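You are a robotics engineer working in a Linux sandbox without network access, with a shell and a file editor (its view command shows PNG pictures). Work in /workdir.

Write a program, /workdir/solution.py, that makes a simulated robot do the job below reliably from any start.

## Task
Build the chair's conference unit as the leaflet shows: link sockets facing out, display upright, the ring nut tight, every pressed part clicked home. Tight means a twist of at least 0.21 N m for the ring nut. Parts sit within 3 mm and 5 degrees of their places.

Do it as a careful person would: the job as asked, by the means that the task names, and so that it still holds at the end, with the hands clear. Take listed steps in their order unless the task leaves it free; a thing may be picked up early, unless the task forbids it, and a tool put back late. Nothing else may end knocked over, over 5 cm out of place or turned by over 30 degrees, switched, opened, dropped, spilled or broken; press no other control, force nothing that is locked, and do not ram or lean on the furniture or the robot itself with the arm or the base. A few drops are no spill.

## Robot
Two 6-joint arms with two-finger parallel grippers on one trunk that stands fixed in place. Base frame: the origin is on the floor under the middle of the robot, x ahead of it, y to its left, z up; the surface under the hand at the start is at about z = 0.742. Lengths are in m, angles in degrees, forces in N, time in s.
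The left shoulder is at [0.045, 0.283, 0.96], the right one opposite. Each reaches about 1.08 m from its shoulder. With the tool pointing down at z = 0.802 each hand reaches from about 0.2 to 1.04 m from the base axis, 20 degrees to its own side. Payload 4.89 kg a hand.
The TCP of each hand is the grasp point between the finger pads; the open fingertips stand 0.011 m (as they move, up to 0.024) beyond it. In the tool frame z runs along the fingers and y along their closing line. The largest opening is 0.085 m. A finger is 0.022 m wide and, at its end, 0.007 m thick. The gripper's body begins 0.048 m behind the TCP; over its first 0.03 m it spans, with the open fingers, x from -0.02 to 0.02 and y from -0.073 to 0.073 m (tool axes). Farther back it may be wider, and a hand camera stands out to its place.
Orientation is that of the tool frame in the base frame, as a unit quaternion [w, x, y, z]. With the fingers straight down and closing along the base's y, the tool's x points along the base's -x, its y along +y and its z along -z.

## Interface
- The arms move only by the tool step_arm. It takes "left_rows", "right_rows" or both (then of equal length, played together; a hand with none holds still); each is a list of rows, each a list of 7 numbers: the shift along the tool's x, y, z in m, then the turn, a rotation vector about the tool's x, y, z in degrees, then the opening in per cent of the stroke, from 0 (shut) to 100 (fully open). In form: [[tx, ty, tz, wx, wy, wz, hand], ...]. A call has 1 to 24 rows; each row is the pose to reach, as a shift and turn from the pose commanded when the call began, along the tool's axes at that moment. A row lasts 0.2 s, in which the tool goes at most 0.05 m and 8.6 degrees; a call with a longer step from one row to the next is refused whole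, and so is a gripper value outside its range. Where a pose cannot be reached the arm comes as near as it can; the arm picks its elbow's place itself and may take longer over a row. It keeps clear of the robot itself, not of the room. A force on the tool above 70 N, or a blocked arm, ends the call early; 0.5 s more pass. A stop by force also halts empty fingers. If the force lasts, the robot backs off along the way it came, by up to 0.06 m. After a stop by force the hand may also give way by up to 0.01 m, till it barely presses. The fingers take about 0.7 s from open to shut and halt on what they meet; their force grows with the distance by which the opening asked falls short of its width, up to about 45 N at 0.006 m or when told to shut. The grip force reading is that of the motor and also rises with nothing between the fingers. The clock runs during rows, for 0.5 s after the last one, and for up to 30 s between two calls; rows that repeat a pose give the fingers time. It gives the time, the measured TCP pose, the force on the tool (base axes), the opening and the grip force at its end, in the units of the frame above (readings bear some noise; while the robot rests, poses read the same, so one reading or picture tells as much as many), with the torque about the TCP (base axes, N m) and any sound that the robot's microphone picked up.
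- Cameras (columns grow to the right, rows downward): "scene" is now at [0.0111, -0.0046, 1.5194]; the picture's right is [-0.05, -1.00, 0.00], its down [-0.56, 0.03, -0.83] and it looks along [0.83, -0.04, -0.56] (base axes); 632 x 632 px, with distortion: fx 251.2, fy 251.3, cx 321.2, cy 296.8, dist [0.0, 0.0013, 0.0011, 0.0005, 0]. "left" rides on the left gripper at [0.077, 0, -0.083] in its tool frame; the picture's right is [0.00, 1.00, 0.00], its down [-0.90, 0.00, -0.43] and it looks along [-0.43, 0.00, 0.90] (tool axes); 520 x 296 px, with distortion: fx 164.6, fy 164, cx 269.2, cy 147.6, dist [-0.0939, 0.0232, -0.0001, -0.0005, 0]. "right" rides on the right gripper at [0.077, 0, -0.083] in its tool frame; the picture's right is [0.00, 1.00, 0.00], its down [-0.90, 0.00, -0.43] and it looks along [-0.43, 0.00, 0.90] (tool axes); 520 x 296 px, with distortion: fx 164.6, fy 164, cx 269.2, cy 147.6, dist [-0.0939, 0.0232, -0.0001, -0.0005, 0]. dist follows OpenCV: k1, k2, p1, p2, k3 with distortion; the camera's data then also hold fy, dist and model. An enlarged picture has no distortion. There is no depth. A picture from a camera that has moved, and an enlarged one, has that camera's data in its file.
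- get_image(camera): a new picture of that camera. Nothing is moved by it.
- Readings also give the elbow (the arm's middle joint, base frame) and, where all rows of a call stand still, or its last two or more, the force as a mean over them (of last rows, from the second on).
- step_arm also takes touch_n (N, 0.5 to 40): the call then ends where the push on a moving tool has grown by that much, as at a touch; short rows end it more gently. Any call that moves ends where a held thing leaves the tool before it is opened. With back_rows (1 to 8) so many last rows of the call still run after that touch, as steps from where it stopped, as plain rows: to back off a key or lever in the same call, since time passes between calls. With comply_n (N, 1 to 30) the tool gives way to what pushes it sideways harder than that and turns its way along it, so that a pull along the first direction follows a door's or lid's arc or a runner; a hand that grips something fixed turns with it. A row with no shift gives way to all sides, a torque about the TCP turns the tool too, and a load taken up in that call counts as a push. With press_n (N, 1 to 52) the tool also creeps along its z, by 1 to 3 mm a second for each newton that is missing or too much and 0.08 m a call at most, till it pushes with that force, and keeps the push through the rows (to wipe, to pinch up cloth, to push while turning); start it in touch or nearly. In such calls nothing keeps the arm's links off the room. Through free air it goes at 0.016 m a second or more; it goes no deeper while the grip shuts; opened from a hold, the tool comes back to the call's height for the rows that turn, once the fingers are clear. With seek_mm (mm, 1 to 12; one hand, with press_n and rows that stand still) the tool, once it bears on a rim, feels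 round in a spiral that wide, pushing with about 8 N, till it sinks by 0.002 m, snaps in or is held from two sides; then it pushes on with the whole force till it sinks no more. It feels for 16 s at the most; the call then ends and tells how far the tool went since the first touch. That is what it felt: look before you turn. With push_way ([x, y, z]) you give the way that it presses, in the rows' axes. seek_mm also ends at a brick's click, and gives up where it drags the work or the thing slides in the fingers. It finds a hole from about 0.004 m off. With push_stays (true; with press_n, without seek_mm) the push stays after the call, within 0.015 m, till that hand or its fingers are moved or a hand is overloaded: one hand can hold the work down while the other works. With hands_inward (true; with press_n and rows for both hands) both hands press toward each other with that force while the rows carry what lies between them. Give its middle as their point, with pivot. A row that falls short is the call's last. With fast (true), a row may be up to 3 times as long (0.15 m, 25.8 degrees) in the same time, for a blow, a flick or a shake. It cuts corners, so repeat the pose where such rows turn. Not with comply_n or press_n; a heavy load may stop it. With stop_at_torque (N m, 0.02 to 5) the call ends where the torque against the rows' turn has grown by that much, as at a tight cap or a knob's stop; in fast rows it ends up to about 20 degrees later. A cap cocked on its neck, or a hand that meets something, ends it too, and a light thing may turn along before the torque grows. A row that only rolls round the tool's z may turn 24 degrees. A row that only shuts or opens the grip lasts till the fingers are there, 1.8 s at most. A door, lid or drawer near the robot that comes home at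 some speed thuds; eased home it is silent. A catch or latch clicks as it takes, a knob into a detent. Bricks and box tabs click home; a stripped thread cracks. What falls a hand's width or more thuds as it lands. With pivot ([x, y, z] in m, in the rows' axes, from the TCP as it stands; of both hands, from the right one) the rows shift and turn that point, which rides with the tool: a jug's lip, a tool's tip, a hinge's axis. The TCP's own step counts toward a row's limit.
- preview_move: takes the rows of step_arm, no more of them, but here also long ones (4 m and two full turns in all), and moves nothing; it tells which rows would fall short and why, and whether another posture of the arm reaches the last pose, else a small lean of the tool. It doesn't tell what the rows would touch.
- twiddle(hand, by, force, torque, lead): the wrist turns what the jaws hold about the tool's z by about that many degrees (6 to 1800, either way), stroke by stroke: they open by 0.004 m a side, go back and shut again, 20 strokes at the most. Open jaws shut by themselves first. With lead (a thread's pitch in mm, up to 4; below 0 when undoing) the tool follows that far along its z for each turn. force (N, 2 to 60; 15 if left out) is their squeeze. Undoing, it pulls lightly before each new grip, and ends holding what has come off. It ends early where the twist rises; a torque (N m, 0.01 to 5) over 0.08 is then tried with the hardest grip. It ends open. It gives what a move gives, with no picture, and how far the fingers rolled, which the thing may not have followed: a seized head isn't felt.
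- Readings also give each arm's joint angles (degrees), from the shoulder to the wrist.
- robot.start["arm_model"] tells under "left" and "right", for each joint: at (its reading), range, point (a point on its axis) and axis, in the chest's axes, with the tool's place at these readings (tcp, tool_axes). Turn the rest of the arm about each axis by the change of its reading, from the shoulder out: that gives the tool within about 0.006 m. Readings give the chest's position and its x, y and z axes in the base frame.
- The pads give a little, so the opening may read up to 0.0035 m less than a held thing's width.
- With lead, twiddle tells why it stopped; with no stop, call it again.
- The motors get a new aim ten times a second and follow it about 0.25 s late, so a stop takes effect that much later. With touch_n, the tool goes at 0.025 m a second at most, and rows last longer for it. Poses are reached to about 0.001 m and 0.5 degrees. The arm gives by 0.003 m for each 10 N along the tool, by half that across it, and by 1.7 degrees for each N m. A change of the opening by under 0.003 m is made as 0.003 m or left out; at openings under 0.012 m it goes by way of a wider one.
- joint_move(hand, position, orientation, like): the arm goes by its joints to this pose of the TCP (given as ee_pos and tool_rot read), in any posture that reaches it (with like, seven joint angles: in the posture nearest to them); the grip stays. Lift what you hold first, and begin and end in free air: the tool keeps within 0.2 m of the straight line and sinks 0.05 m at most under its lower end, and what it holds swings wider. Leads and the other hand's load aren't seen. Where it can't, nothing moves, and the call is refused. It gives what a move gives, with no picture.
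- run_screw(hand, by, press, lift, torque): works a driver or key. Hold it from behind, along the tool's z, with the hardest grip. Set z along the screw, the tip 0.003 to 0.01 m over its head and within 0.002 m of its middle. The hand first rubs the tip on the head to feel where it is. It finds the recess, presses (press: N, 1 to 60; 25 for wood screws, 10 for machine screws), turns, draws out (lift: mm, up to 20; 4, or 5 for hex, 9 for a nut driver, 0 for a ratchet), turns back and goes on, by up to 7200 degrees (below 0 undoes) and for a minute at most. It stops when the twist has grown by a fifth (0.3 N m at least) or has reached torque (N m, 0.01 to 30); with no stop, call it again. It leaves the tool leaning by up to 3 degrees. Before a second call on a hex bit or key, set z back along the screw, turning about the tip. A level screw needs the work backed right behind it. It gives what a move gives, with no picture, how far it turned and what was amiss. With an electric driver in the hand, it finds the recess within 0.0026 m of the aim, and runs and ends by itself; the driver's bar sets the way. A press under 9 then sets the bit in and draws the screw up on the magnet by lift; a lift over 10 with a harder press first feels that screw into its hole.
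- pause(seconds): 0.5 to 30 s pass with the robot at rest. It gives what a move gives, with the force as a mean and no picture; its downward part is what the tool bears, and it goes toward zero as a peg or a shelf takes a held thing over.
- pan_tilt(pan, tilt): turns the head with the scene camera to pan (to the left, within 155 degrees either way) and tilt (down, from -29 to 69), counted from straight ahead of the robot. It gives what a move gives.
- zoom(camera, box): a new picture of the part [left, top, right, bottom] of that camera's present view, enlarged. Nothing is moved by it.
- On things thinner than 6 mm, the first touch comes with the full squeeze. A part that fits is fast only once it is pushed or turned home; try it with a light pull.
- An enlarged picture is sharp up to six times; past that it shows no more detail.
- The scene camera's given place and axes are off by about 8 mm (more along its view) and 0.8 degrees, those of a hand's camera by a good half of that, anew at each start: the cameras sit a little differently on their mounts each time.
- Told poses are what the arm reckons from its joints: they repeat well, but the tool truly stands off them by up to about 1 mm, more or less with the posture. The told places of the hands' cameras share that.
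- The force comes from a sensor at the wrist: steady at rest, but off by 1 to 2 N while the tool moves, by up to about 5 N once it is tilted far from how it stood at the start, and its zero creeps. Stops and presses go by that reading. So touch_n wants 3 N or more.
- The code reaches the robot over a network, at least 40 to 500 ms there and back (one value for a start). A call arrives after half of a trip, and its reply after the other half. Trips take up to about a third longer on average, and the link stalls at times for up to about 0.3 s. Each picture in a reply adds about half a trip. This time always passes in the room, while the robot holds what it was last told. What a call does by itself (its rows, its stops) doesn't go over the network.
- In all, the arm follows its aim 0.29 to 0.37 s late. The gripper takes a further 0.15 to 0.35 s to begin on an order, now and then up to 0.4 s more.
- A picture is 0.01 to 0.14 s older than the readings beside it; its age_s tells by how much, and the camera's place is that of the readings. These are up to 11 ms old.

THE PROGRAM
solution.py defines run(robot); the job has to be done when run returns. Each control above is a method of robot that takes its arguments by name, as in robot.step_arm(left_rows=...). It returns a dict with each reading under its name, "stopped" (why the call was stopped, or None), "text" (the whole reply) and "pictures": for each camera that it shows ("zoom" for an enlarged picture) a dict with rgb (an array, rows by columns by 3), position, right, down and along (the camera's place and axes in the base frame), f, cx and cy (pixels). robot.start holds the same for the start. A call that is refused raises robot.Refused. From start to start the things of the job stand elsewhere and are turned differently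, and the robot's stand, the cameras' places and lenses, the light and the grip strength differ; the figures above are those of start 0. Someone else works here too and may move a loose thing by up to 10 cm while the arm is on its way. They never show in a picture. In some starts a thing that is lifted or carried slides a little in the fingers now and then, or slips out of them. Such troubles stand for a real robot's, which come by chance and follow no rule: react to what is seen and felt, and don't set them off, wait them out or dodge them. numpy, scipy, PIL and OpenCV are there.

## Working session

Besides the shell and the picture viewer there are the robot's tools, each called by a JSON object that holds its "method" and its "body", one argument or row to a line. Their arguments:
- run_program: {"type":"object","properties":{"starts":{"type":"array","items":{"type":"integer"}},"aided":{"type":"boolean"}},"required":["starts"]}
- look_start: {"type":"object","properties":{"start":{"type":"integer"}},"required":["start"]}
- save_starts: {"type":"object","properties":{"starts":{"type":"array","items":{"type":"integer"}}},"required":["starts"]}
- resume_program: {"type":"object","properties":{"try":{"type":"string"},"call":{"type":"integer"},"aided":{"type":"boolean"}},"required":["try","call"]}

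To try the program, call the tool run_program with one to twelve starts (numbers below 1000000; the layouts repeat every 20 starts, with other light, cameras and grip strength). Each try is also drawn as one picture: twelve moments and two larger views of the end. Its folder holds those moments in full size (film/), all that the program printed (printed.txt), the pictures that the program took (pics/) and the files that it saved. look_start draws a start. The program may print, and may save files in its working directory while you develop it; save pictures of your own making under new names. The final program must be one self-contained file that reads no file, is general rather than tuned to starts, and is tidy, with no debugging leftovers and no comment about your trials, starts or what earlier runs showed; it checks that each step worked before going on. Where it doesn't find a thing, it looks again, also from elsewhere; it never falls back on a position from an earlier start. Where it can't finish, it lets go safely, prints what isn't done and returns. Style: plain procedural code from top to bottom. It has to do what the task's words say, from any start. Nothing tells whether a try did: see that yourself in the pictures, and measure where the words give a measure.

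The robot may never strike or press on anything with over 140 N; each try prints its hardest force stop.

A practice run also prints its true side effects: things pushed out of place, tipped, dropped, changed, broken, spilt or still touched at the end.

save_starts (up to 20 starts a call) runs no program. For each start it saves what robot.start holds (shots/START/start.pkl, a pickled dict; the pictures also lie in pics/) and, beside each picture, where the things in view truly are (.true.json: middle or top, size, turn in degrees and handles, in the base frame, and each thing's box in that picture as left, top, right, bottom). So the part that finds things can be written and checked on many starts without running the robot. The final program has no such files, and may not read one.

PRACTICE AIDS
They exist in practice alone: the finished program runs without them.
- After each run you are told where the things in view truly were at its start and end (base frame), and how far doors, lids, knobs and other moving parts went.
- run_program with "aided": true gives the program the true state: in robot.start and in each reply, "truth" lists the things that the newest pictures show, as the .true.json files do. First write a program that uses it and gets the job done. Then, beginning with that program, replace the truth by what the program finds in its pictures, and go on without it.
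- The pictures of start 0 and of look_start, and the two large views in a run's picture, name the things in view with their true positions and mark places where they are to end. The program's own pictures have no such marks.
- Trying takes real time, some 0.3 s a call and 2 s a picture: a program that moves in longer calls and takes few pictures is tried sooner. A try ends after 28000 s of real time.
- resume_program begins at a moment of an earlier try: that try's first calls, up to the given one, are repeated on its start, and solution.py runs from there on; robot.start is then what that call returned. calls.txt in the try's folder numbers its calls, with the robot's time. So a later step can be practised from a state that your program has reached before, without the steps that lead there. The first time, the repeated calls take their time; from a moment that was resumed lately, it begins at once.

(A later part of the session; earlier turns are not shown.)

View /workdir/start0/pics/000_scene.png

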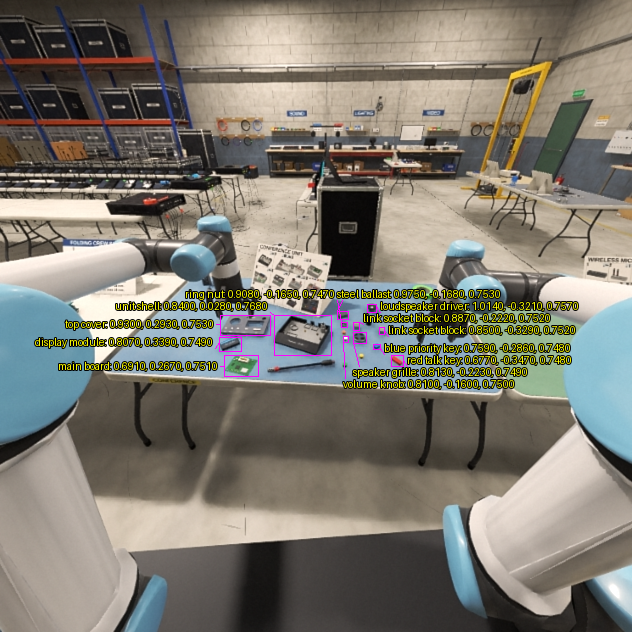

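```bash
cd /workdir && cut -c1-170 runs/006_start0/printed.txt | head -150
```

```text
  cal [ 1.31 -3.1   9.33 -0.62 -0.14 -0.65] 0.8139723801787165
  cal [ 3.57  0.68  9.37 -0.31 -0.61 -0.64] 0.896351575456053
  cal [ 1.41 -7.15  6.87 -0.39 -0.06 -0.67] 0.8460829493087557
  cal [-2.83 -1.63  9.5  -0.6   0.33 -0.78] 0.9066666666666666
  cal [ 2.18  0.5   7.73  0.08  0.03 -0.44] 0.7541284403669725
CAL left [ 0.24 -3.07  9.06 -0.49  0.3  -0.26  0.14  0.18  0.32 -0.27] rms px 0.31593476959377215 [855.24  20.74 742.32] -115.27103632431862
  cal [ 6.96  0.22  3.92  0.04 -0.67 -0.13] 0.8856427378964942
  cal [ 1.18  6.37  4.35 -0.12  0.2  -0.11] 0.8416666666666667
  cal [ 7.94 -0.01  0.07  0.37 -0.6  -0.34] 0.8344208809135399
  cal [ 1.93 -7.15  3.98 -0.69 -0.06 -0.04] 0.8525269262634632
  cal [ 5.49  1.25  3.46  0.37 -1.29 -0.01] 0.8438095238095238
CAL right [ 1.75  1.27  5.89 -0.38  0.57  0.15  0.21 -0.22 -0.46  0.03] rms px 0.3539067356543107 [854.95  20.65 741.86] -115.24234091668323
PICK driver right 30 span (np.float64(735.0687737901587), np.float64(-8.039221734293852))
  seen [-0.87  0.87  0.23  0.    0.   -0.  ] 0.31875
  down           t=50.9 F [-0.1  0.1 -0.4] T [0.01, 0.06, 0.02] gap 57.1 gf 0.1 
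  at [ 0.11 -0.    0.24  0.1  -0.05  0.2 ]
  shut           t=53.0 F [0.1 0.1 0. ] T [0.02, 0.1, 0.02] gap 45.2 gf 44.4 
  lifted         t=54.5 F [ 0.1  0.3 -0.1] T [-0.02, 0.12, 0.02] gap 45.2 gf 44.6 
HOVER driver span (np.float64(796.035476979506), np.float64(49.80967475104942))
  hover          t=59.2 F [ 0.3 -0.1 -0.1] T [0.05, 0.15, -0.01] gap 44.7 gf 41.8 
  in hand [-0.15 -0.56  0.42  0.94  0.15 -0.  ] 0.6160714285714286
  shell [ 0.33  0.46  0.81 -0.03 -0.02  0.03] 0.8396793587174348
  start part-seat [-0.02 -0.15 11.74  0.2  -0.12 -0.06]
  start          t=61.0 F [0.7 0.5 0.4] T [-0.02, 0.22, -0.05] gap 44.7 gf 42.2 
  touch part-seat [-0.15  0.06  0.81 -0.25  0.24  0.05]
  touch          t=64.5 F [-0.1 -0.5  3.4] T [-0.02, 0.18, -0.03] gap 44.7 gf 42.7 
  press10 part-seat [-0.31  0.14  0.63  0.01  0.21 -0.09]
  press10        t=66.8 F [-2.2 -2.  10.5] T [-0.12, 0.14, -0.07] gap 44.7 gf 42.2 
  press25 part-seat [-0.72  0.34  0.45  0.31  0.51 -0.04]
  press25        t=69.1 F [-6.7 -2.8 24.2] T [-0.13, 0.21, -0.07] gap 44.7 gf 42.1 
  open           t=71.5 F [-0.6 -1.8 -0.2] T [-0.03, 0.15, -0.04] gap 50.8 gf 0.1 
  up             t=73.4 F [ 0.5 -0.2  0.8] T [0.08, 0.2, -0.01] gap 51.3 gf 0.0 
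  CHECK shell [-0.74 -0.1  -0.23 -0.01 -0.01  0.06] 0.7996340347666971 part [-0.71 -2.2   3.42 -0.27 -0.01  0.  ] 0.6193548387096774
  TRUE driver [-0.59  0.66  0.5   0.    0.    2.  ]
PICK ballast right 15 span (np.float64(776.9542110057066), np.float64(-10.091466859856883))
  seen [-1.04  0.43 -0.26 -0.   -0.   -0.08] 0.7153846153846154
  down           t=79.9 F [-0.1  0.   0.6] T [0.0, 0.05, 0.01] gap 60.3 gf 0.0 
  at [ 0.56 -0.1   0.19 -0.09 -0.23 -0.25]
  shut           t=82.0 F [0.4 0.3 0.5] T [-0.01, 0.07, 0.0] gap 48.1 gf 44.4 
  lifted         t=83.5 F [ 0.3  0.1 -2.2] T [-0.03, 0.1, -0.01] gap 48.1 gf 44.2 
HOVER ballast span (np.float64(791.4374684752028), np.float64(51.68074577259379))
  hover          t=87.5 F [ 0.  -0.5 -1.8] T [0.09, 0.07, 0.03] gap 48.1 gf 44.2 
  in hand [ 0.45  1.29 -0.65  0.02 -0.02 -0.04] 0.6142857142857143
  shell [-0.32 -0.17  0.06  0.02  0.02  0.04] 0.6443418013856813
  start part-seat [0.29 0.28 9.6  0.32 0.08 0.  ]
  start          t=89.5 F [ 1.1 -0.1 -1.5] T [0.05, 0.23, 0.0] gap 48.1 gf 44.4 
  touch part-seat [ 0.32  0.67  4.89  0.2   0.07 -0.11]
  touch          t=92.2 F [ 0.2  0.2 -1.3] T [-0.01, 0.11, 0.01] gap 48.1 gf 44.2 stopped in row 10 (right hand): the force on the tool changed by as much as was asked; t
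  press10 part-seat [ 1.16  1.37  4.09  0.3   0.22 -0.23]
  press10        t=94.5 F [-2.4 -4.4  7.4] T [0.04, -0.07, -0.04] gap 48.1 gf 44.7 
  press25 part-seat [ 1.23  1.47 -1.2   0.41  0.26 -0.34]
  press25        t=96.8 F [-5.9 -7.3 24.7] T [-0.24, 0.21, -0.04] gap 48.1 gf 44.3 
  open           t=99.1 F [ 0.3 -0.2  0.9] T [0.05, 0.1, 0.02] gap 54.5 gf 0.1 
  up             t=101.1 F [0.6 0.2 0.3] T [-0.02, 0.14, -0.02] gap 54.5 gf 0.1 
  CHECK shell [-0.19  0.21 -0.17  0.    0.   -0.05] 0.6715686274509803 part [ 1.4   0.16 -0.78 -0.26 -0.05  0.08] 0.5538461538461539
  TRUE ballast [ 1.31 -0.13  0.5   0.    0.    0.  ]
PICK socket 1 right 10 span (np.float64(693.8719409941643), np.float64(9.84437233692185))
  seen [-0.33  0.98  0.03  0.    0.    0.53] 0.6956521739130435
  down           t=107.6 F [0.2 0.  0.6] T [0.02, 0.07, 0.01] gap 34.5 gf 0.1 
  at [-0.15  0.11  0.04  0.07 -0.11  0.01]
  shut           t=109.1 F [ 0.2 -0.1  0.9] T [0.01, 0.08, 0.01] gap 22.0 gf 44.8 
  lifted         t=110.8 F [ 1.2  0.1 -0.2] T [0.0, 0.22, 0.01] gap 22.0 gf 44.7 
HOVER socket 1 span (np.float64(810.5306622276139), np.float64(45.49742184929476))
  hover          t=114.4 F [-0.3  0.4  0. ] T [-0.07, 0.01, 0.01] gap 22.0 gf 44.8 
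  in hand [ 0.15  0.45  0.2   1.18 -0.02  0.05] 0.7540983606557377
  shell [ 0.41 -0.28 -0.15 -0.    0.02 -0.05] 0.7830882352941176
  start part-seat [ 0.3   0.02  9.57  0.24 -0.37 -0.15]
  start          t=116.5 F [ 0.2 -0.1  0.5] T [0.03, 0.09, 0.02] gap 22.0 gf 44.3 
  touch part-seat [-0.45  0.34  0.85 -0.01  0.16 -0.08]
  touch          t=119.9 F [0.2 0.4 1.7] T [-0.07, 0.09, 0.0] gap 22.0 gf 45.4 stopped in row 12 (right hand): the force on the tool changed by as much as was asked; the 
  press10 part-seat [-0.56  0.51  0.77  0.27 -0.   -0.23]
  press10        t=122.2 F [-1.5 -0.6 10.2] T [-0.17, 0.03, -0.02] gap 22.0 gf 44.6 
  press25 part-seat [-0.79  0.84  0.71  0.61  0.05  0.  ]
  press25        t=124.6 F [-7.9 -4.2 26. ] T [-0.32, 0.03, 0.07] gap 22.0 gf 44.6 
  open           t=126.7 F [-0.1 -0.3  0.2] T [0.02, 0.02, 0.01] gap 27.5 gf 0.1 
  up             t=128.6 F [1.  0.2 0.4] T [-0.03, 0.19, 0.0] gap 27.5 gf 0.1 
  CHECK shell [-0.12 -0.13  0.28  0.03  0.03  0.21] 0.7765505522514868 part [-0.58  0.04  0.93  0.25 -0.18 -0.18] 0.9043478260869565
  TRUE socket 1 [0.28 0.45 0.5  0.   0.   0.  ]
  TRUE socket 2 [326.58  91.78  -5.5    0.     0.     8.  ]
PICK socket 2 right 25 span (np.float64(585.4564974901286), np.float64(14.791605592022135))
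  seen [0.03 0.75 0.13 0.   0.   0.42] 0.8411214953271028
  down           t=135.7 F [1.1 0.3 0.9] T [-0.01, 0.26, -0.03] gap 33.6 gf 0.0 
  at [ 0.   -0.16  0.62 -0.03 -0.09  0.04]
  shut           t=137.5 F [ 0.6 -0.2  1. ] T [0.04, 0.21, 0.0] gap 22.0 gf 45.4 
  lifted         t=139.0 F [ 0.6 -0.6 -1.2] T [0.08, 0.08, 0.03] gap 22.0 gf 45.1 
HOVER socket 2 span (np.float64(740.8699743726772), np.float64(44.36880600925944))
  hover          t=143.0 F [ 0.4 -0.3  0.2] T [0.07, 0.16, 0.03] gap 22.0 gf 45.1 
  in hand [ 0.38  0.67  0.93  0.37 -0.04  0.21] 0.578125
  shell [-0.16 -0.04  0.04  0.   -0.   -0.  ] 0.7864173228346457
  start part-seat [-0.02  0.35 10.14  0.23 -0.08 -0.07]
  start          t=145.1 F [0.9 0.4 0.3] T [-0.03, 0.2, -0.04] gap 22.0 gf 45.1 
  touch part-seat [-0.03  0.7   1.24  0.21  0.03 -0.05]
  touch          t=148.2 F [2.3 0.  3.7] T [0.03, 0.08, 0.0] gap 22.0 gf 44.7 
  press10 part-seat [-0.09  0.64  1.16  0.34  0.06 -0.07]
  press10        t=150.5 F [ 1.3 -0.5 10.6] T [0.0, 0.09, -0.04] gap 22.0 gf 44.5 
  press25 part-seat [-0.21  0.72  1.11  0.56  0.11 -0.06]
  press25        t=152.8 F [-2.4 -3.  25.3] T [-0.1, 0.24, 0.0] gap 22.0 gf 44.3 
  open           t=155.2 F [0.3 0.  0.7] T [0.01, 0.15, 0.0] gap 27.5 gf 0.3 
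  up             t=157.1 F [ 0.6  0.3 -0.2] T [-0.01, 0.14, -0.02] gap 27.5 gf 0.1 
  CHECK shell [-0.05  0.09 -0.07 -0.01 -0.02 -0.05] 0.7771317829457365 part [-0.7  -0.53  1.11  0.16 -0.04 -0.07] 0.6635514018691588
  TRUE socket 1 [-37.34  -0.45   0.5    0.     0.    -1.  ]
  TRUE socket 2 [ 0.28 -0.59  0.5   0.    0.    0.  ]
PICK board left 10 span (np.float64(514.4050218259157), np.float64(16.647826128934277))
  seen [-0.07 -0.03  0.08 -0.    0.    0.08] 0.9370932754880694
  down           t=168.9 F [-0.2 -0.1  0.6] T [0.01, -0.01, 0.0] gap 40.0 gf 0.1 
  at [ 0.15 -0.46  0.08 -0.21 -0.31  0.24]
  shut           t=170.4 F [-0.1 -0.4  1.3] T [-0.02, -0.03, -0.02] gap 28.1 gf 45.0 
  lifted         t=172.2 F [-0.3  0.  -0.4] T [-0.03, -0.05, 0.0] gap 28.1 gf 45.0 
HOVER board span (np.float64(745.7941328145159), np.float64(4.8022409153352825))
  hover          t=176.2 F [-0.2  0.2  0.6] T [-0.04, 0.0, 0.0] gap 28.1 gf 44.9 
  in hand [-0.93 -0.31 -1.64  2.68  0.18 -0.05] 0.856
  shell [-0.4   0.24 -0.42  0.02  0.    0.14] 0.6083213773314203
  start part-seat [ 0.37 -0.15 13.65  0.31 -0.41 -0.31]
  start          t=178.0 F [-0.1  0.   0.2] T [0.0, -0.01, 0.0] gap 28.1 gf 45.1 
  touch part-seat [-0.96 -0.61  2.07 -0.29  0.14 -0.02]
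  touch          t=181.5 F [-0.2  0.2 -0.2] T [0.0, 0.0, -0.01] gap 28.1 gf 44.8 stopped in row 14 (left hand): the force on the tool changed by as much as was asked; the
  press10 part-seat [-1.   -0.42  0.14 -0.2   0.28 -0.01]
  press10        t=183.8 F [-3.   4.2  9.2] T [0.03, 0.09, -0.01] gap 28.1 gf 44.4 
  press25 part-seat [-1.03 -0.27 -0.13  0.02  0.33 -0.01]
  press25        t=186.1 F [-8.1  6.9 24.3] T [0.02, 0.09, 0.02] gap 28.1 gf 44.5 
  open           t=188.5 F [-0.3  0.2  0.5] T [-0.05, -0.04, 0.01] gap 33.6 gf 0.1 
  up             t=190.6 F [-0.2 -0.2 -0.1] T [0.0, -0.02, 0.0] gap 33.6 gf 0.2 
  CHECK shell [ 0.11 -0.11  0.14  0.01  0.01 -0.04] 0.6515873015873016 part [ 0.12  0.65  0.27 -0.17 -0.03 -0.03] 0.8978260869565218
  TRUE board [0.72 0.53 0.5  0.   0.   0.  ]
PICK display left 10 span (np.float64(606.2767838667132), np.float64(-27.075818136373005))
  seen [-0.65  0.51 -0.07  0.   -0.    0.35] 0.9732620320855615
  down           t=198.4 F [-0.3  0.1  0. ] T [-0.04, -0.04, -0.02] gap 85.3 gf 0.0 
  at [ 0.02  0.12 -0.18 -0.12 -0.5   0.09]
  shut           t=200.7 F [-0.5  0.3  0. ] T [-0.07, -0.07, -0.01] gap 76.0 gf 44.2 
  lifted         t=202.4 F [-0.4  0.4 -0.2] T [-0.08, -0.05, -0.03] gap 76.0 gf 43.4 
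HOVER display span (np.float64(745.8423425007247), np.float64(4.619650330589209))
  hover          t=206.5 F [-0.8 -0.1  0. ] T [0.0, -0.1, 0.03] gap 76.0 gf 44.0 
  in hand [-1.36 -0.99 -0.32  0.31  0.1   0.08] 0.946969696969697
  shell [ 0.26  0.61  0.2   0.   -0.01  0.06] 0.6924564796905223
  start part-seat [ 0.28  0.17 10.97  0.5  -0.1  -0.49]
  start          t=208.6 F [-1.   0.   0.4] T [-0.02, -0.12, 0.02] gap 76.0 gf 44.3 
  touch part-seat [ 0.51  0.09  6.67  0.04 -0.25  0.11]
  touch          t=210.9 F [-0.2 -0.2  0.9] T [0.01, -0.06, 0.01] gap 76.0 gf 44.3 stopped in row 9 (left hand): the force on the tool changed by as much as was asked; th
  press10 part-seat [-0.6  -0.04  5.57  0.11 -0.01  0.13]
  press10        t=213.3 F [-3.3  3.5  9.4] T [0.05, -0.02, -0.01] gap 76.0 gf 44.2 
  press25 part-seat [-0.99 -0.26  3.67  0.37 -0.07  0.1 ]
  press25        t=215.6 F [-7.6  5.7 24.5] T [0.09, 0.09, 0.02] gap 76.0 gf 44.5 
  press45 part-seat [ -1.12   2.66 -12.53   1.29   0.02   0.08]
  press45        t=217.9 F [-4.4  3.9 36.9] T [0.06, -0.13, 0.0] gap 76.0 gf 43.2 heard: snap
  open           t=220.2 F [-0.5 -0.4  0.7] T [0.03, -0.05, 0.03] gap 82.9 gf 0.1 
  up             t=222.3 F [-0.8 -0.2  0. ] T [0.01, -0.1, 0.0] gap 82.9 gf 0.1 
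  CHECK shell [-0.22 -0.3  -0.2   0.01  0.01 -0.12] 0.6061349693251534 part [-0.17 -0.05  1.09  0.31 -0.02  0.2 ] 0.888235294117647
  TRUE display [-0.55 -1.2   1.4   0.    0.    0.  ]
```

```bash
cd /workdir && cut -c1-170 runs/009_start0/printed.txt | head -190; cut -c1-170 runs/011_start0/printed.txt | head -80
```

```text
TIP 0 0 0.0 -0.12665462876543643 [-5.9  0.6 13.9]
TIP 20 0 0.0 -0.43386089548334894 [-3.8  1.2 14.3]
TIP 38 0 0.0 -0.1843395246048658 [-1.1  0.6 13.6]
TIP -38 0 0.0 -0.3843395246047976 [-1.1 -2.6 13.7]
TIP 0 55 55.7 -0.26615464748215345 [-5.4 -0.4 14.9]
TIP 30 55 55.1 -0.07779968098680001 [-1.9  1.6 13.8]
PICK grille right 30 span 552 -10
  seen [-6.72  1.    0.35 -0.   -0.   -0.  ] 0.88
  down           t=432.6 F [-2.  -0.7 11.6] T [-0.03, 0.2, 0.0] gap 67.6 gf 2.3 
  at [ 4.81  0.34  7.5  -0.16  0.31 -0.03]
  shut           t=434.3 F [-3.  -4.3 18.5] T [-0.06, 0.19, 0.0] gap 54.8 gf 44.3 
  lifted         t=435.8 F [-0.2  0.5  0.1] T [-0.09, 0.08, -0.03] gap 54.8 gf 44.2 
HOVER grille span 797 49
  in hand [ 0.18 -0.42  0.42  0.11  0.14  0.  ] 0.72
  shell [-1.18  0.01  0.62 -0.03 -0.01 -0.24] 0.82
  start  [-0.09  0.29  6.53] give [ 0.19 -0.02 -1.04] F [0. 0. 0.] gap 54.5 
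  push   [-0.15  0.44  6.44] give [ 0.29 -0.02  1.86] F [-1.1 -0.8  3.9] gap 54.5 
  push   [-0.2   0.35  6.45] give [0.47 0.28 4.86] F [ 1.3 -0.7  7.5] gap 54.5 
  push   [-0.25  0.44  6.45] give [0.24 0.45 7.86] F [-1.5 -0.1 12.6] gap 54.5 
  push   [-0.28  0.45  6.39] give [ 0.52  0.58 10.76] F [ 0.7  0.2 16.5] gap 54.5 
  push   [-0.33  0.48  6.4 ] give [ 0.34  0.53 13.76] F [ 0.5 -0.3 20.6] gap 54.5 
  push   [-0.29  0.49  6.4 ] give [ 0.22  0.6  16.72] F [-4.3 -2.3 25.9] gap 54.5 
  CHECK shell [-0.25 -0.13  0.2  -0.03 -0.02 -0.14] 0.79 part [-0.3  -0.48  2.75 -0.11 -0.07  0.  ] 0.91
  TRUE grille [ -0.17  -0.24   3.     0.     0.   -21.  ]
POKE
  push   [-0.3   0.59  1.61] give [0.45 0.21 0.45] F [-1.3 -1.5  5.8] gap 0.0 
  push   [-0.49  0.48  1.52] give [0.57 0.68 5.35] F [-0.1 -0.7 13.7] gap 0.0 
  push   [-0.63  0.35  1.32] give [ 0.5   0.86 10.15] F [-0.1 -0.9 21. ] gap 0.0 
  push   [-0.54  0.47  0.63] give [ 0.42  0.98 14.45] F [-2.2 -2.8 26.6] gap 0.0 heard: snap
  CHECK shell [ 0.23  0.08  0.18 -0.05 -0.01  0.05] 0.75 part [-0.3  -0.52  1.49 -0.06 -0.06  0.  ] 0.86
  TRUE grille [ -0.17  -0.24   2.     0.     0.   -21.  ]
PICK nut right 15 span 712 -9
  seen [-0.14  0.07  0.03  0.    0.    0.  ] 0.76
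  down           t=467.0 F [-0.2 -0.8  1.1] T [0.07, 0.07, 0.05] gap 41.2 gf 0.0 
  at [-0.34 -0.61 -0.3   0.23 -0.06 -0.11]
  shut           t=468.5 F [-0.1  0.   1.3] T [-0.01, 0.09, 0.02] gap 29.6 gf 45.0 
  lifted         t=470.2 F [-0.2  0.8 -0.6] T [-0.13, 0.01, -0.03] gap 29.6 gf 44.9 
HOVER nut span 728 -52
  in hand [ 0.78  0.16  0.63 -0.17 -0.11  0.  ] 0.66
  shell [-0.51 -0.29 -0.32  0.    0.02 -0.04] 0.73
  start  [-0.19  0.06 14.02] give [-0.09  0.12  0.02] F [0. 0. 0.] gap 29.6 
  push   [-0.01  0.14 11.62] give [0.11 0.12 0.42] F [-0.2  0.6  0. ] gap 29.6 
  push   [0.08 0.18 8.52] give [ 0.26 -0.03  0.12] F [-0.3 -0.1 -0.2] gap 29.6 
  push   [0.03 0.05 5.92] give [ 0.24 -0.1   0.4 ] F [ 0.9  0.3 -1.3] gap 29.3 
  push   [0.07 0.09 5.92] give [ 0.01 -0.18  3.4 ] F [-1.1 -0.2  5. ] gap 29.3 
0 ['0.03', '0.04', '0.06', '0.05'] [1.  0.6 2.4] gap 29.3 ([0.866, -0.063, 0.793], -132.0)
1 ['0.05', '0.05', '0.04', '0.04'] [-0.1 -0.3  3.5] gap 29.9 ([0.866, -0.063, 0.793], 148.0)
2 ['0.02', '0.03', '0.03', '0.05'] [1.  1.2 2.3] gap 29.6 ([0.866, -0.063, 0.792], 69.0)
3 ['0.06', '-0.00', '0.07', '0.04'] [1.2 0.5 3. ] gap 29.3 ([0.866, -0.064, 0.792], -12.0)
4 ['0.02', '0.07', '0.06', '0.03'] [-0.8  0.1  2.5] gap 29.9 ([0.866, -0.064, 0.792], -93.0)
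5 ['0.05', '0.06', '0.06', '0.06'] [-0.8 -0.5  2.9] gap 29.6 ([0.866, -0.064, 0.791], -172.0)
6 ['0.02', '0.01', '0.02', '0.04'] [0.  0.1 3. ] gap 29.3 ([0.866, -0.064, 0.791], 106.0)
7 ['0.03', '0.04', '0.03', '0.02'] [0.5 1.5 2.6] gap 29.9 ([0.866, -0.064, 0.791], 26.0)
8 ['0.04', '0.01', '0.03', '0.04'] [1.2 0.6 1.9] gap 29.6 ([0.866, -0.064, 0.79], -54.0)
9 ['0.02', '0.09', '0.05', '0.04'] [0.4 0.4 3.2] gap 29.3 ([0.866, -0.064, 0.79], -135.0)
10 ['0.02', '0.01', '0.05', '0.05'] [-0.3  0.3  2.7] gap 29.9 ([0.866, -0.064, 0.79], 145.0)
11 ['0.02', '0.03', '0.05', '0.03'] [0.5 0.8 2.4] gap 29.6 ([0.866, -0.064, 0.789], 65.0)
12 ['-0.00', '0.04', '0.03', '0.02'] [0.  0.9 2.5] gap 28.7 ([0.866, -0.064, 0.789], -15.0)
13 ['0.04', '0.33'] [-0.5 -0.1  2.6] gap 29.6 ([0.866, -0.064, 0.789], -56.0)
    47 0.42 [-0.5 -1.8  3.6] False lag 0.5
    44 0.40 [ 0.4 -0.3  4.3] False lag 0.7
    41 0.37 [-0.1 -0.5  3.4] False lag 0.6
    38 0.26 [-0.5  0.2  2.2] False lag 0.2
    35 0.21 [-0.2 -0.6  2.5] False lag 0.0
    32 0.10 [-0.2 -0.1  2.8] False lag -0.2
    29 0.07 [ 0.3 -0.9  2.5] False lag 0.0
    26 0.28 [ 1.1 -1.   2.9] False lag 0.3
    23 0.38 [ 0.1 -1.5  3.9] False lag 0.8
    20 0.58 [ 0.6 -1.3  2. ] False lag 0.7
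  CHECK shell [ 0.17  0.44 -0.   -0.02  0.02  0.04] 0.85 part [ 0.03 -0.59  2.11  0.21  0.09  0.  ] 0.76
  TRUE nut [ 0.57 -0.55  1.    0.    0.   53.  ]
PICK knob right 15 span 619 -10
  seen [ 0.1   0.88  0.02  0.   -0.   -0.  ] 0.71
  down           t=668.7 F [0.  0.7 1.1] T [-0.13, 0.08, -0.02] gap 31.9 gf 0.0 
  at [-0.09 -0.19  0.92  0.06  0.21  0.08]
  shut           t=670.4 F [-0.1  0.8  1.3] T [-0.14, 0.06, -0.02] gap 19.1 gf 44.8 
  lifted         t=671.9 F [0.  0.8 0.2] T [-0.15, 0.04, -0.01] gap 19.1 gf 45.6 
HOVER knob span 779 -1
  in hand [ 0.46  0.69  0.03  0.68 -0.   -0.  ] 0.93
  shell [-0.29 -0.09 -0.49 -0.   -0.01 -0.01] 0.81
  start  [ 0.05  0.18 10.1 ] give [ 0.16  0.02 -0.62] F [0. 0. 0.] gap 19.1 
  push   [0.26 0.49 8.21] give [ 0.46 -0.08  0.48] F [ 1.2 -0.3  3.2] gap 19.1 
  push   [0.41 0.27 4.  ] give [ 0.06 -0.2  -0.72] F [ 1.  -0.4 -0.2] gap 19.1 
  push   [0.61 0.84 2.5 ] give [ 0.41 -0.1   0.78] F [-1.9 -0.9  2.6] gap 19.1 
  push   [0.58 0.95 2.32] give [0.89 0.12 3.58] F [-1.6 -0.8  6.2] gap 19.1 
  push   [0.64 0.68 1.33] give [0.99 0.22 5.58] F [-1.2 -1.6  9.6] gap 19.1 heard: snap
  CHECK shell [ 0.1   0.16  0.17 -0.01 -0.01  0.07] 0.83 part [ 1.01 -0.7   2.86  0.17 -0.19  0.  ] 0.65
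  TRUE knob [  0.77   0.13   1.     0.     0.   -15.  ]
PICK red key right 10 span 486 49
  seen [-0.47  0.63 -0.    0.    0.   -0.06] 0.94
  down           t=693.2 F [0.  0.6 0.5] T [-0.09, 0.03, 0.02] gap 56.3 gf 0.1 
  at [ 0.46 -0.11 -0.1  -0.01 -0.21 -0.01]
  shut           t=695.5 F [-0.2  0.4  0.7] T [-0.07, 0.01, 0.02] gap 44.1 gf 44.8 
  lifted         t=697.2 F [0.  0.5 0.9] T [-0.06, 0.04, -0.02] gap 44.1 gf 44.2 
HOVER red key span 707 47
  in hand [ 0.17  0.04  0.39  0.35  0.03 -0.07] 0.96
  shell [ 0.08  0.31  0.49  0.03  0.   -0.09] 0.78
  start  [-0.4   0.7   8.19] give [0.52 0.07 0.13] F [0. 0. 0.] gap 44.1 
  push   [-0.36  0.62  5.99] give [0.42 0.07 0.93] F [0.  0.  2.1] gap 44.1 
  push   [0.1  0.22 4.18] give [-0.08 -0.13  2.13] F [-2.4 -0.6  4.8] gap 44.1 
  push   [ 0.17 -0.02  1.19] give [0.22 0.02 2.13] F [-0.4 -0.2  4.3] gap 44.1 heard: snap
  CHECK shell [-0.03 -0.19 -0.27  0.02  0.    0.13] 0.78 part [-0.   -0.09  1.06  0.08  0.01  0.01] 0.89
  TRUE red key [-0.27 -1.15  1.    0.    0.   -1.  ]
PICK blue key right 10 span 559 -33
  seen [-0.26  0.52 -0.02  0.   -0.   -0.14] 0.94
  down           t=715.9 F [-0.2  0.6  1.7] T [-0.13, 0.04, 0.01] gap 36.0 gf 0.0 
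  at [ 0.03  0.01 -0.24  0.11  0.15  0.13]
  shut           t=717.6 F [0.1 0.5 1.5] T [-0.12, 0.06, 0.02] gap 24.1 gf 45.2 
  lifted         t=719.3 F [-0.5  0.2  1.1] T [-0.07, -0.02, 0.01] gap 24.1 gf 45.1 
HOVER blue key span 751 49
  in hand [ 0.28  0.15  0.58  0.19  0.01 -0.01] 0.98
  shell [-0.08  0.33  0.13 -0.03 -0.01  0.18] 0.77
  start  [ 0.36 -0.16  7.95] give [-0.3  -0.15 -0.04] F [0. 0. 0.] gap 24.1 
  push   [ 0.31 -0.29  6.05] give [-0.4  -0.05  1.06] F [0.8 0.7 2.4] gap 24.1 
  push   [ 0.09 -0.29  4.55] give [-0.5  -0.03  2.56] F [0.3 0.8 5.2] gap 24.1 
  push   [ 0.18 -0.24  1.55] give [-0.57 -0.33  2.56] F [0.4 0.1 4.7] gap 24.1 heard: snap
  CHECK shell [ 0.08  0.03  0.07 -0.02  0.02 -0.08] 0.75 part [-0.2  -0.38  1.83  0.09 -0.13 -0.05] 0.84
  TRUE blue key [-0.35 -0.23  2.    0.    0.    0.  ]
PICK orange key right 15 span 660 -10
  seen [-0.74  0.66  0.08  0.   -0.   -0.  ] 0.93
  down           t=736.8 F [-0.6  0.8  0.4] T [-0.15, -0.02, -0.01] gap 29.9 gf 0.1 
  at [-0.1   0.23  0.26 -0.05  0.09  0.01]
  shut           t=738.4 F [-0.7  0.8  0.7] T [-0.12, -0.04, -0.01] gap 16.8 gf 44.4 
  lifted         t=739.9 F [-1.   0.8  1. ] T [-0.16, -0.06, -0.01] gap 16.8 gf 44.7 
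HOVER orange key span 743 4
  in hand [-0.01  0.2   0.41  0.5   0.04 -0.  ] 0.96
  shell [-0.18  0.13 -0.44 -0.01 -0.03 -0.16] 0.83
  start  [-0.08  0.09  8.1 ] give [-0.01 -0.04  0.06] F [0. 0. 0.] gap 16.8 
  push   [-0.24  0.21  6.37] give [0.29 0.36 1.36] F [1.6 1.  1.9] gap 16.8 
  push   [-0.17  0.14  5.08] give [-0.21  0.01  3.06] F [ 0.2 -0.2  4.8] gap 16.8 
  push   [-0.35  0.21  2.08] give [-0.26  0.26  3.06] F [-0.7 -0.6  5. ] gap 16.8 heard: snap
  CHECK shell [ 0.24  0.05 -0.23 -0.02 -0.02 -0.06] 0.80 part [ 0.09 -0.87  2.8  -0.15 -0.05  0.  ] 0.93
  TRUE orange key [ -0.84  -0.52   2.     0.     0.   -10.  ]
seen [-0.08  0.01 -0.49 -0.    0.05 -0.  ] 0.8666666666666667
  down           t=766.0 F [ 0.4 -0.3  2.3] T [0.29, 0.1, -0.07] gap 36.5 gf 0.1 
  shut           t=767.7 F [-0.5 -0.8  3.3] T [0.24, 0.1, -0.06] gap 20.3 gf 44.8 
  lifted         t=769.1 F [0.9 0.3 0.4] T [0.06, 0.13, -0.12] gap 20.3 gf 44.8 
  in hand [ 0.13  0.18  0.79 -0.45 -0.02 -0.  ] 0.84
  lifted         t=771.4 F [0.6 0.  1.1] T [0.16, 0.09, -0.08] gap 20.3 gf 45.4 
  in hand [ 0.16  0.25  0.79 -0.41 -0.05 -0.  ] 0.92
HOVER gooseneck span 624 -4
  in hand [0.09 0.09 1.02 0.03 0.   0.  ] 0.87
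  shell [ 0.25 -0.03 -0.19  0.    0.04  0.15] 0.84
  start  [ 0.73 -0.43 15.38] give [-0.03 -0.43  0.31] F [0. 0. 0.] gap 20.3 
  push   [ 0.9  -0.27 12.29] give [ 0.17 -0.53  0.21] F [ 0.1 -0.1  0.2] gap 20.3 
  push   [ 0.44 -0.12  8.79] give [ 0.14 -0.1  -0.29] F [ 1.3  1.2 -0.4] gap 20.3 
  push   [0.48 0.31 6.08] give [ 0.22 -0.2   0.01] F [1.  0.6 0.1] gap 20.3 
  push   [0.55 0.18 2.78] give [-0.13 -0.45 -0.29] F [0.3 0.1 0.1] gap 20.3 
  push   [0.58 0.36 2.35] give [-0.21 -0.48  2.21] F [0.3 0.4 4.2] gap 20.3 
  push   [0.38 0.54 2.31] give [-0.38 -0.28  5.11] F [-1.  -0.9  9.2] gap 20.3 
  push   [0.37 0.51 2.24] give [-0.23 -0.15  8.01] F [-2.1 -0.3 13.6] gap 20.3 
  push   [0.35 0.58 2.24] give [ 0.09 -0.08 10.91] F [-2.4 -0.5 18.4] gap 20.3 
  push   [0.39 0.83 2.03] give [ 0.69  0.05 13.61] F [-1.2 -0.3 22.3] gap 20.3 
  push   [0.27 0.84 1.9 ] give [ 0.79  0.12 16.41] F [-1.5 -0.6 25.1] gap 20.3 
  push   [0.24 0.75 1.1 ] give [ 1.07  0.27 18.61] F [-1.6 -1.2 28.9] gap 20.3 heard: snap
  CHECK shell [-0.03  0.04 -0.19  0.    0.02  0.01] 0.84 part [-0.    0.54 -0.24  0.09 -0.11  0.  ] 0.95
  TRUE gooseneck [  0.57  -0.55   0.     0.     0.   -46.  ]
PICK foam right 25 span 651 -9
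  seen [-0.18  1.   -0.    0.   -0.   -0.  ] 0.97
  down           t=801.5 F [ 0.1 -0.3  0.9] T [0.01, 0.15, 0.06] gap 37.1 gf 0.1 
  at [-0.87 -0.14  0.55  0.13  0.09  0.  ]
  shut           t=803.2 F [0.  0.1 0.8] T [-0.02, 0.11, 0.05] gap 22.0 gf 4.1 
  lifted         t=804.9 F [-0.5  1.   0.6] T [-0.16, 0.05, -0.04] gap 23.5 gf 11.2 
HOVER foam span 746 -5
  in hand [ 0.06  1.29 -0.76 -0.    0.02  0.  ] 0.59
  shell [-0.14  0.26 -0.45  0.04 -0.03 -0.03] 0.88
head [-0.83  0.19 -0.05  0.   -0.    0.  ] 0.6862745098039216
  start  [ 0.57 -0.07 31.05] give [ 0.09 -0.26  0.04] F [0. 0. 0.] gap 25.5 
  push   [ 0.39  0.   27.45] give [ 0.09 -0.06 -0.56] F [-0.7  0.   0.2] gap 25.5 
  push   [ 0.27  0.26 25.35] give [0.47 0.14 0.34] F [-0.7 -0.8 -0.1] gap 25.5 
  push   [ 0.24  0.44 22.56] give [0.74 0.34 0.54] F [0.1 0.2 1.3] gap 25.5 
  push   [-0.01  0.42 20.27] give [0.52 0.59 1.24] F [ 1.9 -0.5  1.8] gap 25.5 
  push   [ 0.42  0.36 16.57] give [0.14 0.21 0.54] F [0.9 1.3 1.6] gap 25.5 
  push   [ 0.15  0.4  13.15] give [0.02 0.19 0.14] F [-0.2 -0.3  0.5] gap 25.5 
  push   [ 0.38  0.55 10.05] give [0.27 0.16 0.04] F [-0.8 -0.4  0.6] gap 25.5 
  push   [0.26 0.49 6.95] give [ 0.37  0.36 -0.06] F [-0.2 -0.7 -0.4] gap 25.5 
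  push   [0.32 0.52 4.66] give [0.42 0.34 0.64] F [-0.8  1.7  0.9] gap 25.5 
  push   [0.19 0.36 2.57] give [0.32 0.11 1.54] F [1.4 1.3 1.1] gap 25.5 
  push   [-0.08  0.68 -0.04] give [0.27 0.09 1.94] F [-0.2 -0.2  3.3] gap 25.5 heard: snap
  CHECK shell [ 0.31  0.04 -0.01  0.02 -0.03 -0.03] 0.88 part [-0.7   0.23  0.44  0.08 -0.    0.  ] 0.99
  TRUE foam [ 0.99 -1.46 -1.    0.    0.    7.  ]
```

```bash
cd /workdir && ls runs/002_start0/pics runs/003_start0/pics runs/011_start0 pics/s; cut -c1-170 runs/008_start0/printed.txt | head -70; cat dev/off.py | head -40
```

```text
pics/s:
00.png
01.png
02.png
03.png
04.png
05.png
06.png
07.png
08.png
09.png
10.png
11.png
12.png
13.png
14.png
15.png
16.png
17.png
18.png
19.png
20.png
21.png
22.png
23.png
24.png
25.png
26.png
27.png
28.png
29.png
30.png
31.png
32.png
33.png
34.png
35.png
36.png
37.png
38.png
39.png
40.png
41.png
42.png
43.png
44.png
45.png
46.png
47.png
48.png
49.png
50.png
51.png
52.png
53.png
54.png
55.png
56.png
57.png
58.png
59.png
60.png
61.png
62.png
63.png
64.png
65.png
66.png
67.png
68.png
69.png
70.png
71.png
72.png
73.png
74.png
75.png
76.png
77.png
78.png

runs/002_start0/pics:
001_zoom.png
002_zoom.png
003_zoom.png
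004_zoom.png

runs/003_start0/pics:
004_right.png
006_scene.png

runs/011_start0:
calls.txt
film
film.png
o_0769_handgooseneck.jpg
o_0771_handgooseneck.jpg
o_0775_handgooseneck.jpg
o_0775_shellgooseneck.jpg
o_0795_checkgooseneck.jpg
o_0809_handfoam.jpg
o_0809_head.jpg
o_0809_shellfoam.jpg
o_0829_checkfoam.jpg
pics
printed.txt
solution.py
state_795.pkl
state_829.pkl
loaded
['shell', 'ballast', 'board', 'socket 1', 'socket 2', 'driver', 'cover', 'display', 'nut', 'grille', 'green key', 'yellow key', 'orange key', 'blue key', 'red key', 'knob
20 1 0 [ 3.78 -3.97 19.24] [ 0.2  -0.15 -0.04 -0.01  0.01 -0.14] [ 0.1  -0.1  -0.12 -0.01  0.01 -0.14]
20 1 0 [  3.2  -16.36  11.05] [-0.37 -0.73  0.22 -0.12  0.03 -0.13] [-0.01 -0.45  0.25 -0.01  0.01 -0.14]
20 1 0 [14.83 10.77 -8.  ] [-0.09 -0.11  0.42 -0.04 -0.1  -0.13] [-0.21 -0.52  0.24 -0.   -0.   -0.  ]
20 1 0 [-17.93  -8.83   0.59] [-0.15 -0.33 -0.18 -0.   -0.   -0.  ] [-0.14 -0.56 -0.18 -0.01  0.01 -0.14]
20 4 0 [-17.57  -1.65  -9.41] [-0.2  -0.56 -0.8  -0.01  0.01 -0.14] [-0.25 -0.42 -0.79 -0.01  0.01 -0.14]
20 4 0 [-15.17 -11.27  -6.55] [-0.35 -0.79  0.28 -0.01  0.01 -0.14] [-0.27 -0.61  0.26 -0.01  0.01 -0.14]
20 4 0 [ 7.3  18.48 -2.28] [ 0.24 -0.13  0.23 -0.01  0.01 -0.14] [ 0.25 -0.13  0.33 -0.01  0.01 -0.14]
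20 4 0 [17.52 -8.53  4.51] [-0.35 -0.36  0.09 -0.04 -0.1  -0.13] [-0.44 -0.32  0.1  -0.01  0.01 -0.14]
20 1 3 [ 15.39   1.6  -12.67] [-0.5  -0.34 -0.26 -0.01  0.01 -0.14] [-0.5  -0.34 -0.26 -0.01  0.01 -0.14]
20 1 3 [-17.52  -8.7    4.18] [ 0.08 -0.06 -0.28 -0.01  0.01 -0.14] [ 0.1  -0.06 -0.18 -0.01  0.01 -0.14]
20 1 3 [-19.35  -4.01  -3.05] [-0.37  0.23 -0.26 -0.01  0.01 -0.14] [-0.37  0.23 -0.26 -0.01  0.01 -0.14]
20 1 3 [15.86  6.3  10.42] [-0.09 -0.38 -0.18 -0.01  0.01 -0.14] [-0.13 -0.47 -0.17 -0.01  0.01 -0.14]
5 1 2 [-3.18 -0.63  3.81] [-0.09 -0.65 -0.57 -0.01  0.01 -0.14] [-0.09 -0.65 -0.57 -0.01  0.01 -0.14]
5 1 2 [ 3.02 -2.55  3.06] [-0.01 -0.5  -0.64 -0.01  0.01 -0.14] [ 0.14 -0.45 -0.56 -0.01  0.01 -0.14]
5 1 2 [4.26 2.47 0.84] [ 0.02 -0.41 -0.01 -0.01  0.01 -0.14] [-0.02 -0.5  -0.   -0.01  0.01 -0.14]
5 1 2 [-0.64  2.96  3.98] [-0.15 -0.51 -0.49 -0.01  0.01 -0.14] [-0.17 -0.51 -0.59 -0.01  0.01 -0.14]
5 5 2 [3.99 2.91 0.79] [-0.21 -0.45 -0.97 -0.01  0.01 -0.14] [-0.19 -0.45 -0.87 -0.01  0.01 -0.14]
5 5 2 [-4.39 -0.02  2.39] [ 0.01  0.2  -0.17 -0.01  0.01 -0.14] [ 0.1   0.16 -0.18 -0.01  0.01 -0.14]
5 5 2 [-4.55  1.4   1.52] [ 0.26  0.03 -0.2  -0.01  0.01 -0.14] [ 0.2  -0.07 -0.29 -0.01  0.01 -0.14]
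5 5 2 [ 2.28 -3.88 -2.17] [-0.34 -0.28 -0.67 -0.01  0.01 -0.14] [-0.3  -0.19 -0.68 -0.01  0.01 -0.14]
1.5 1 2 [-0.31 -0.82  1.22] [-0.44 -0.38 -0.5  -0.01  0.01 -0.14] [-0.44 -0.38 -0.5  -0.01  0.01 -0.14]
1.5 1 2 [-1.15  0.76 -0.6 ] [-0.27  0.4  -0.03 -0.01  0.01 -0.14] [-0.31  0.31 -0.02 -0.01  0.01 -0.14]
1.5 1 2 [1.1  0.92 0.44] [ 0.   -0.17 -0.61 -0.01  0.01 -0.14] [ 0.   -0.17 -0.61 -0.01  0.01 -0.14]
1.5 1 2 [-1.43  0.03  0.44] [-0.09 -0.51  0.03 -0.01  0.01 -0.14] [-0.11 -0.51 -0.07 -0.01  0.01 -0.14]
1.5 1 2 [ 0.69 -0.43  1.26] [-0.45 -0.26 -0.17 -0.01  0.01 -0.14] [-0.47 -0.26 -0.27 -0.01  0.01 -0.14]
1.5 1 2 [-1.13 -0.57  0.8 ] [-0.85 -0.18 -0.7  -0.01  0.01 -0.14] [-0.86 -0.18 -0.8  -0.01  0.01 -0.14]
PICK cover left 10 span (np.float64(738.4056177006216), np.float64(8.799005724381553))
  seen [ 0.32  0.54 -0.19 -0.   -0.    0.4 ] 0.9240246406570842
  down           t=298.9 F [-0.7  0.1  0.7] T [-0.04, -0.06, 0.0] gap 47.6 gf 0.0 
  at [-0.36 -0.01  0.08  0.04  0.11  0.42]
  shut           t=301.1 F [ 0.  -0.2  0.7] T [0.05, -0.1, -0.04] gap 36.8 gf 42.8 
  lifted         t=302.9 F [-0.7  0.1 -1.6] T [-0.01, -0.12, -0.01] gap 36.8 gf 42.6 
HOVER cover span (np.float64(754.3157784859245), np.float64(8.350469056402597))
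  hover          t=306.8 F [-0.8  0.1 -0.6] T [0.0, -0.1, 0.01] gap 36.8 gf 43.0 
  in hand [-0.65 -1.87  0.1  -0.04 -0.07  1.44] 0.9504950495049505
  shell [-0.3   0.56 -0.06  0.    0.    0.27] 0.22916666666666666
  start part-seat [-0.02 -0.45 23.85  0.06  0.01 -0.29]
  start          t=308.6 F [-0.8  0.4 -0.7] T [-0.05, -0.12, 0.0] gap 36.8 gf 43.5 
  touch part-seat [-0.34 -0.94  6.64 -0.01 -0.23 -0.31]
  touch          t=313.4 F [-1.   1.  -0.1] T [-0.02, -0.07, -0.05] gap 36.8 gf 42.8 stopped in row 20 (left hand): the force on the tool changed by as much as was asked;
  open           t=314.9 F [-0.7  0.2  0.9] T [-0.03, -0.07, 0.01] gap 42.0 gf 0.1 
  up             t=316.8 F [-0.2 -0.3  0.4] T [0.04, -0.01, 0.0] gap 42.0 gf 0.0 
  CHECK shell [ 0.2   0.2  -0.44  0.01  0.02 -0.41] 0.3662153449387492 part [ 0.57 -0.26  4.08 -0.33 -0.05  0.24] 0.9318181818181818
  TRUE cover [ 0.   -0.15  4.    0.    0.    0.  ]
  over           t=319.6 F [-0.4  0.   0.7] T [-0.01, -0.03, 0.02] gap 0.0 gf 32.7 
  z 4.956165114164492
  touch          t=321.1 F [-0.7  0.4  1.7] T [-0.03, -0.01, -0.01] gap 0.0 gf 32.1 stopped in row 5 (left hand): the force on the tool changed by as much as was asked; t
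  z 4.96  push           t=322.2 F [-0.9  0.2  4.1] T [0.02, 0.03, 0.01] gap 0.0 gf 35.0 
  z 4.96  push           t=323.4 F [-1.4  0.4  5.8] T [0.01, 0.03, 0.01] gap 0.0 gf 34.9 
  z 4.86  push           t=324.5 F [-2.2  0.7  9.2] T [0.05, 0.07, 0.02] gap 0.0 gf 35.0 
  z 4.86  push           t=325.6 F [-2.3  1.1 11.1] T [0.0, 0.12, 0.0] gap 0.0 gf 35.3 
  z 4.86  push           t=326.7 F [-3.2  1.2 14. ] T [0.05, 0.15, -0.01] gap 0.0 gf 34.8 
  z 4.86  push           t=327.9 F [-3.8  1.4 15.7] T [0.06, 0.13, -0.02] gap 0.0 gf 35.2 
  z 4.86  push           t=329.0 F [-4.3  1.8 19.1] T [0.07, 0.21, 0.0] gap 0.0 gf 34.9 
  z 4.86  push           t=330.1 F [-4.8  2.1 20.9] T [0.06, 0.23, 0.02] gap 0.0 gf 34.8 
  z 4.86  push           t=331.2 F [-5.5  2.5 24.2] T [0.05, 0.29, -0.01] gap 0.0 gf 34.6 
  z 4.76  push           t=332.4 F [-6.1  2.6 25.8] T [0.08, 0.26, -0.01] gap 0.0 gf 34.8 
  z 4.76  push           t=333.4 F [-6.8  2.8 29.4] T [0.11, 0.32, 0.0] gap 0.0 gf 35.0 
  z 4.76  push           t=334.6 F [-7.1  3.  31. ] T [0.11, 0.35, 0.0] gap 0.0 gf 35.1 
  z 4.76  push           t=335.7 F [-8.   3.2 34.1] T [0.14, 0.37, -0.03] gap 0.0 gf 34.9 
  z 4.76  push           t=336.8 F [-8.2  3.3 36.1] T [0.16, 0.42, 0.0] gap 0.0 gf 34.9 
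  z 4.76  push           t=337.9 F [-9.2  3.9 39.3] T [0.12, 0.42, -0.01] gap 0.0 gf 35.1 
  z 4.76  push           t=339.0 F [-6.7  3.6 40.3] T [0.12, 0.4, -0.04] gap 0.0 gf 34.5 
  z 4.76  push           t=340.2 F [-7.5  3.9 43.5] T [0.14, 0.43, 0.0] gap 0.0 gf 34.9 
  z 4.76  push           t=341.3 F [-7.9  3.6 45.2] T [0.19, 0.42, -0.03] gap 0.0 gf 34.9 
  z 4.66  push           t=342.4 F [-8.2  2.1 48.1] T [0.14, 0.47, 0.0] gap 0.0 gf 35.4 
  z 4.66  push           t=343.5 F [-8.4  2.1 49.9] T [0.14, 0.53, 0.0] gap 0.0 gf 35.0 
  z 4.66  push           t=344.6 F [-9.3  2.5 53.3] T [0.16, 0.53, -0.01] gap 0.0 gf 35.4 
# offline helpers
import json, pickle, glob, sys
exec(''.join(open('/workdir/src/%s.py' % n).read() for n in ('a_head', 'b_shapes', 'c_model', 'd_arm', 'e_eye', 'f_find', 'g_look', 'h_plan')))
np.set_printoptions(precision=2, suppress=True, linewidth=200)
def loadview(path, camera):
    j = json.load(open(path.replace('.png', '.json')))
    j['rgb'] = cv2.imread(path)[:, :, ::-1].copy()
    return mkview(j, camera)
def mkview(j, camera): return view_of(camera, j)
def log(*a): pass
def draw(view, ptsets, k=2, flip=True):
    im = cv2.resize(view['rgb'], None, fx=k, fy=k, interpolation=cv2.INTER_CUBIC)
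    for pts, col in zip(ptsets, ((0, 255, 0), (255, 0, 255), (255, 255, 0), (255, 0, 0)) * 9):
        for u, v in project(view, pts):
            if abs(u) < 5000 and abs(v) < 5000: cv2.circle(im, (int((u * k + (k - 1) / 2) * 16), int((v * k + (k - 1) / 2) * 16)), 16, col, -1, cv2.LINE_AA, 4)
    return im[::-1, ::-1, ::-1] if flip else im[:, :, ::-1]
def sheet(ims, cols, path='/workdir/pics/m.png'):
    h, w = max(i.shape[0] for i in ims), max(i.shape[1] for i in ims)
    W = np.zeros((h * ((len(ims) + cols - 1) // cols), w * cols, 3), np.uint8)
    for n, i in enumerate(ims): W[h * (n // cols):h * (n // cols) + i.shape[0], w * (n % cols):w * (n % cols) + i.shape[1]] = i
    cv2.imwrite(path, W)
def survey():
    P = pickle.load(open('/workdir/runs/005_start0/pics.pkl', 'rb'))
    state.update(pickle.load(open('/workdir/runs/006_start0/state_222.pkl', 'rb')))
    return P
def levels_fit(solids, pose, views, slack, reach=(4, 3, 2, 2), give=0.7):
    """per level dz and dr"""
    import copy
    solids = copy.deepcopy(solids)
    pieces = [(p, i) for s in solids for p in (s, *s['holes']) for i in range(len(p['z']))]
    total = np.zeros(6 + 3 * len(pieces) + 3 * len(views))
    for rc in reach:
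        R, D, C = [], [], []
        for vi, v in enumerate(views):
            pts, tan = visible_edges(solids, pose, v)
            if len(pts) < 5: continue
            pix, nrm, bp, bc = linearise(v, pose, pts, tan)
            d, c = nearest_edges(v, pix, nrm, rc)
            row = np.einsum('ni,nij->nj', nrm, bp)
            ex = np.zeros((len(pts), 3 * len(pieces)))
```

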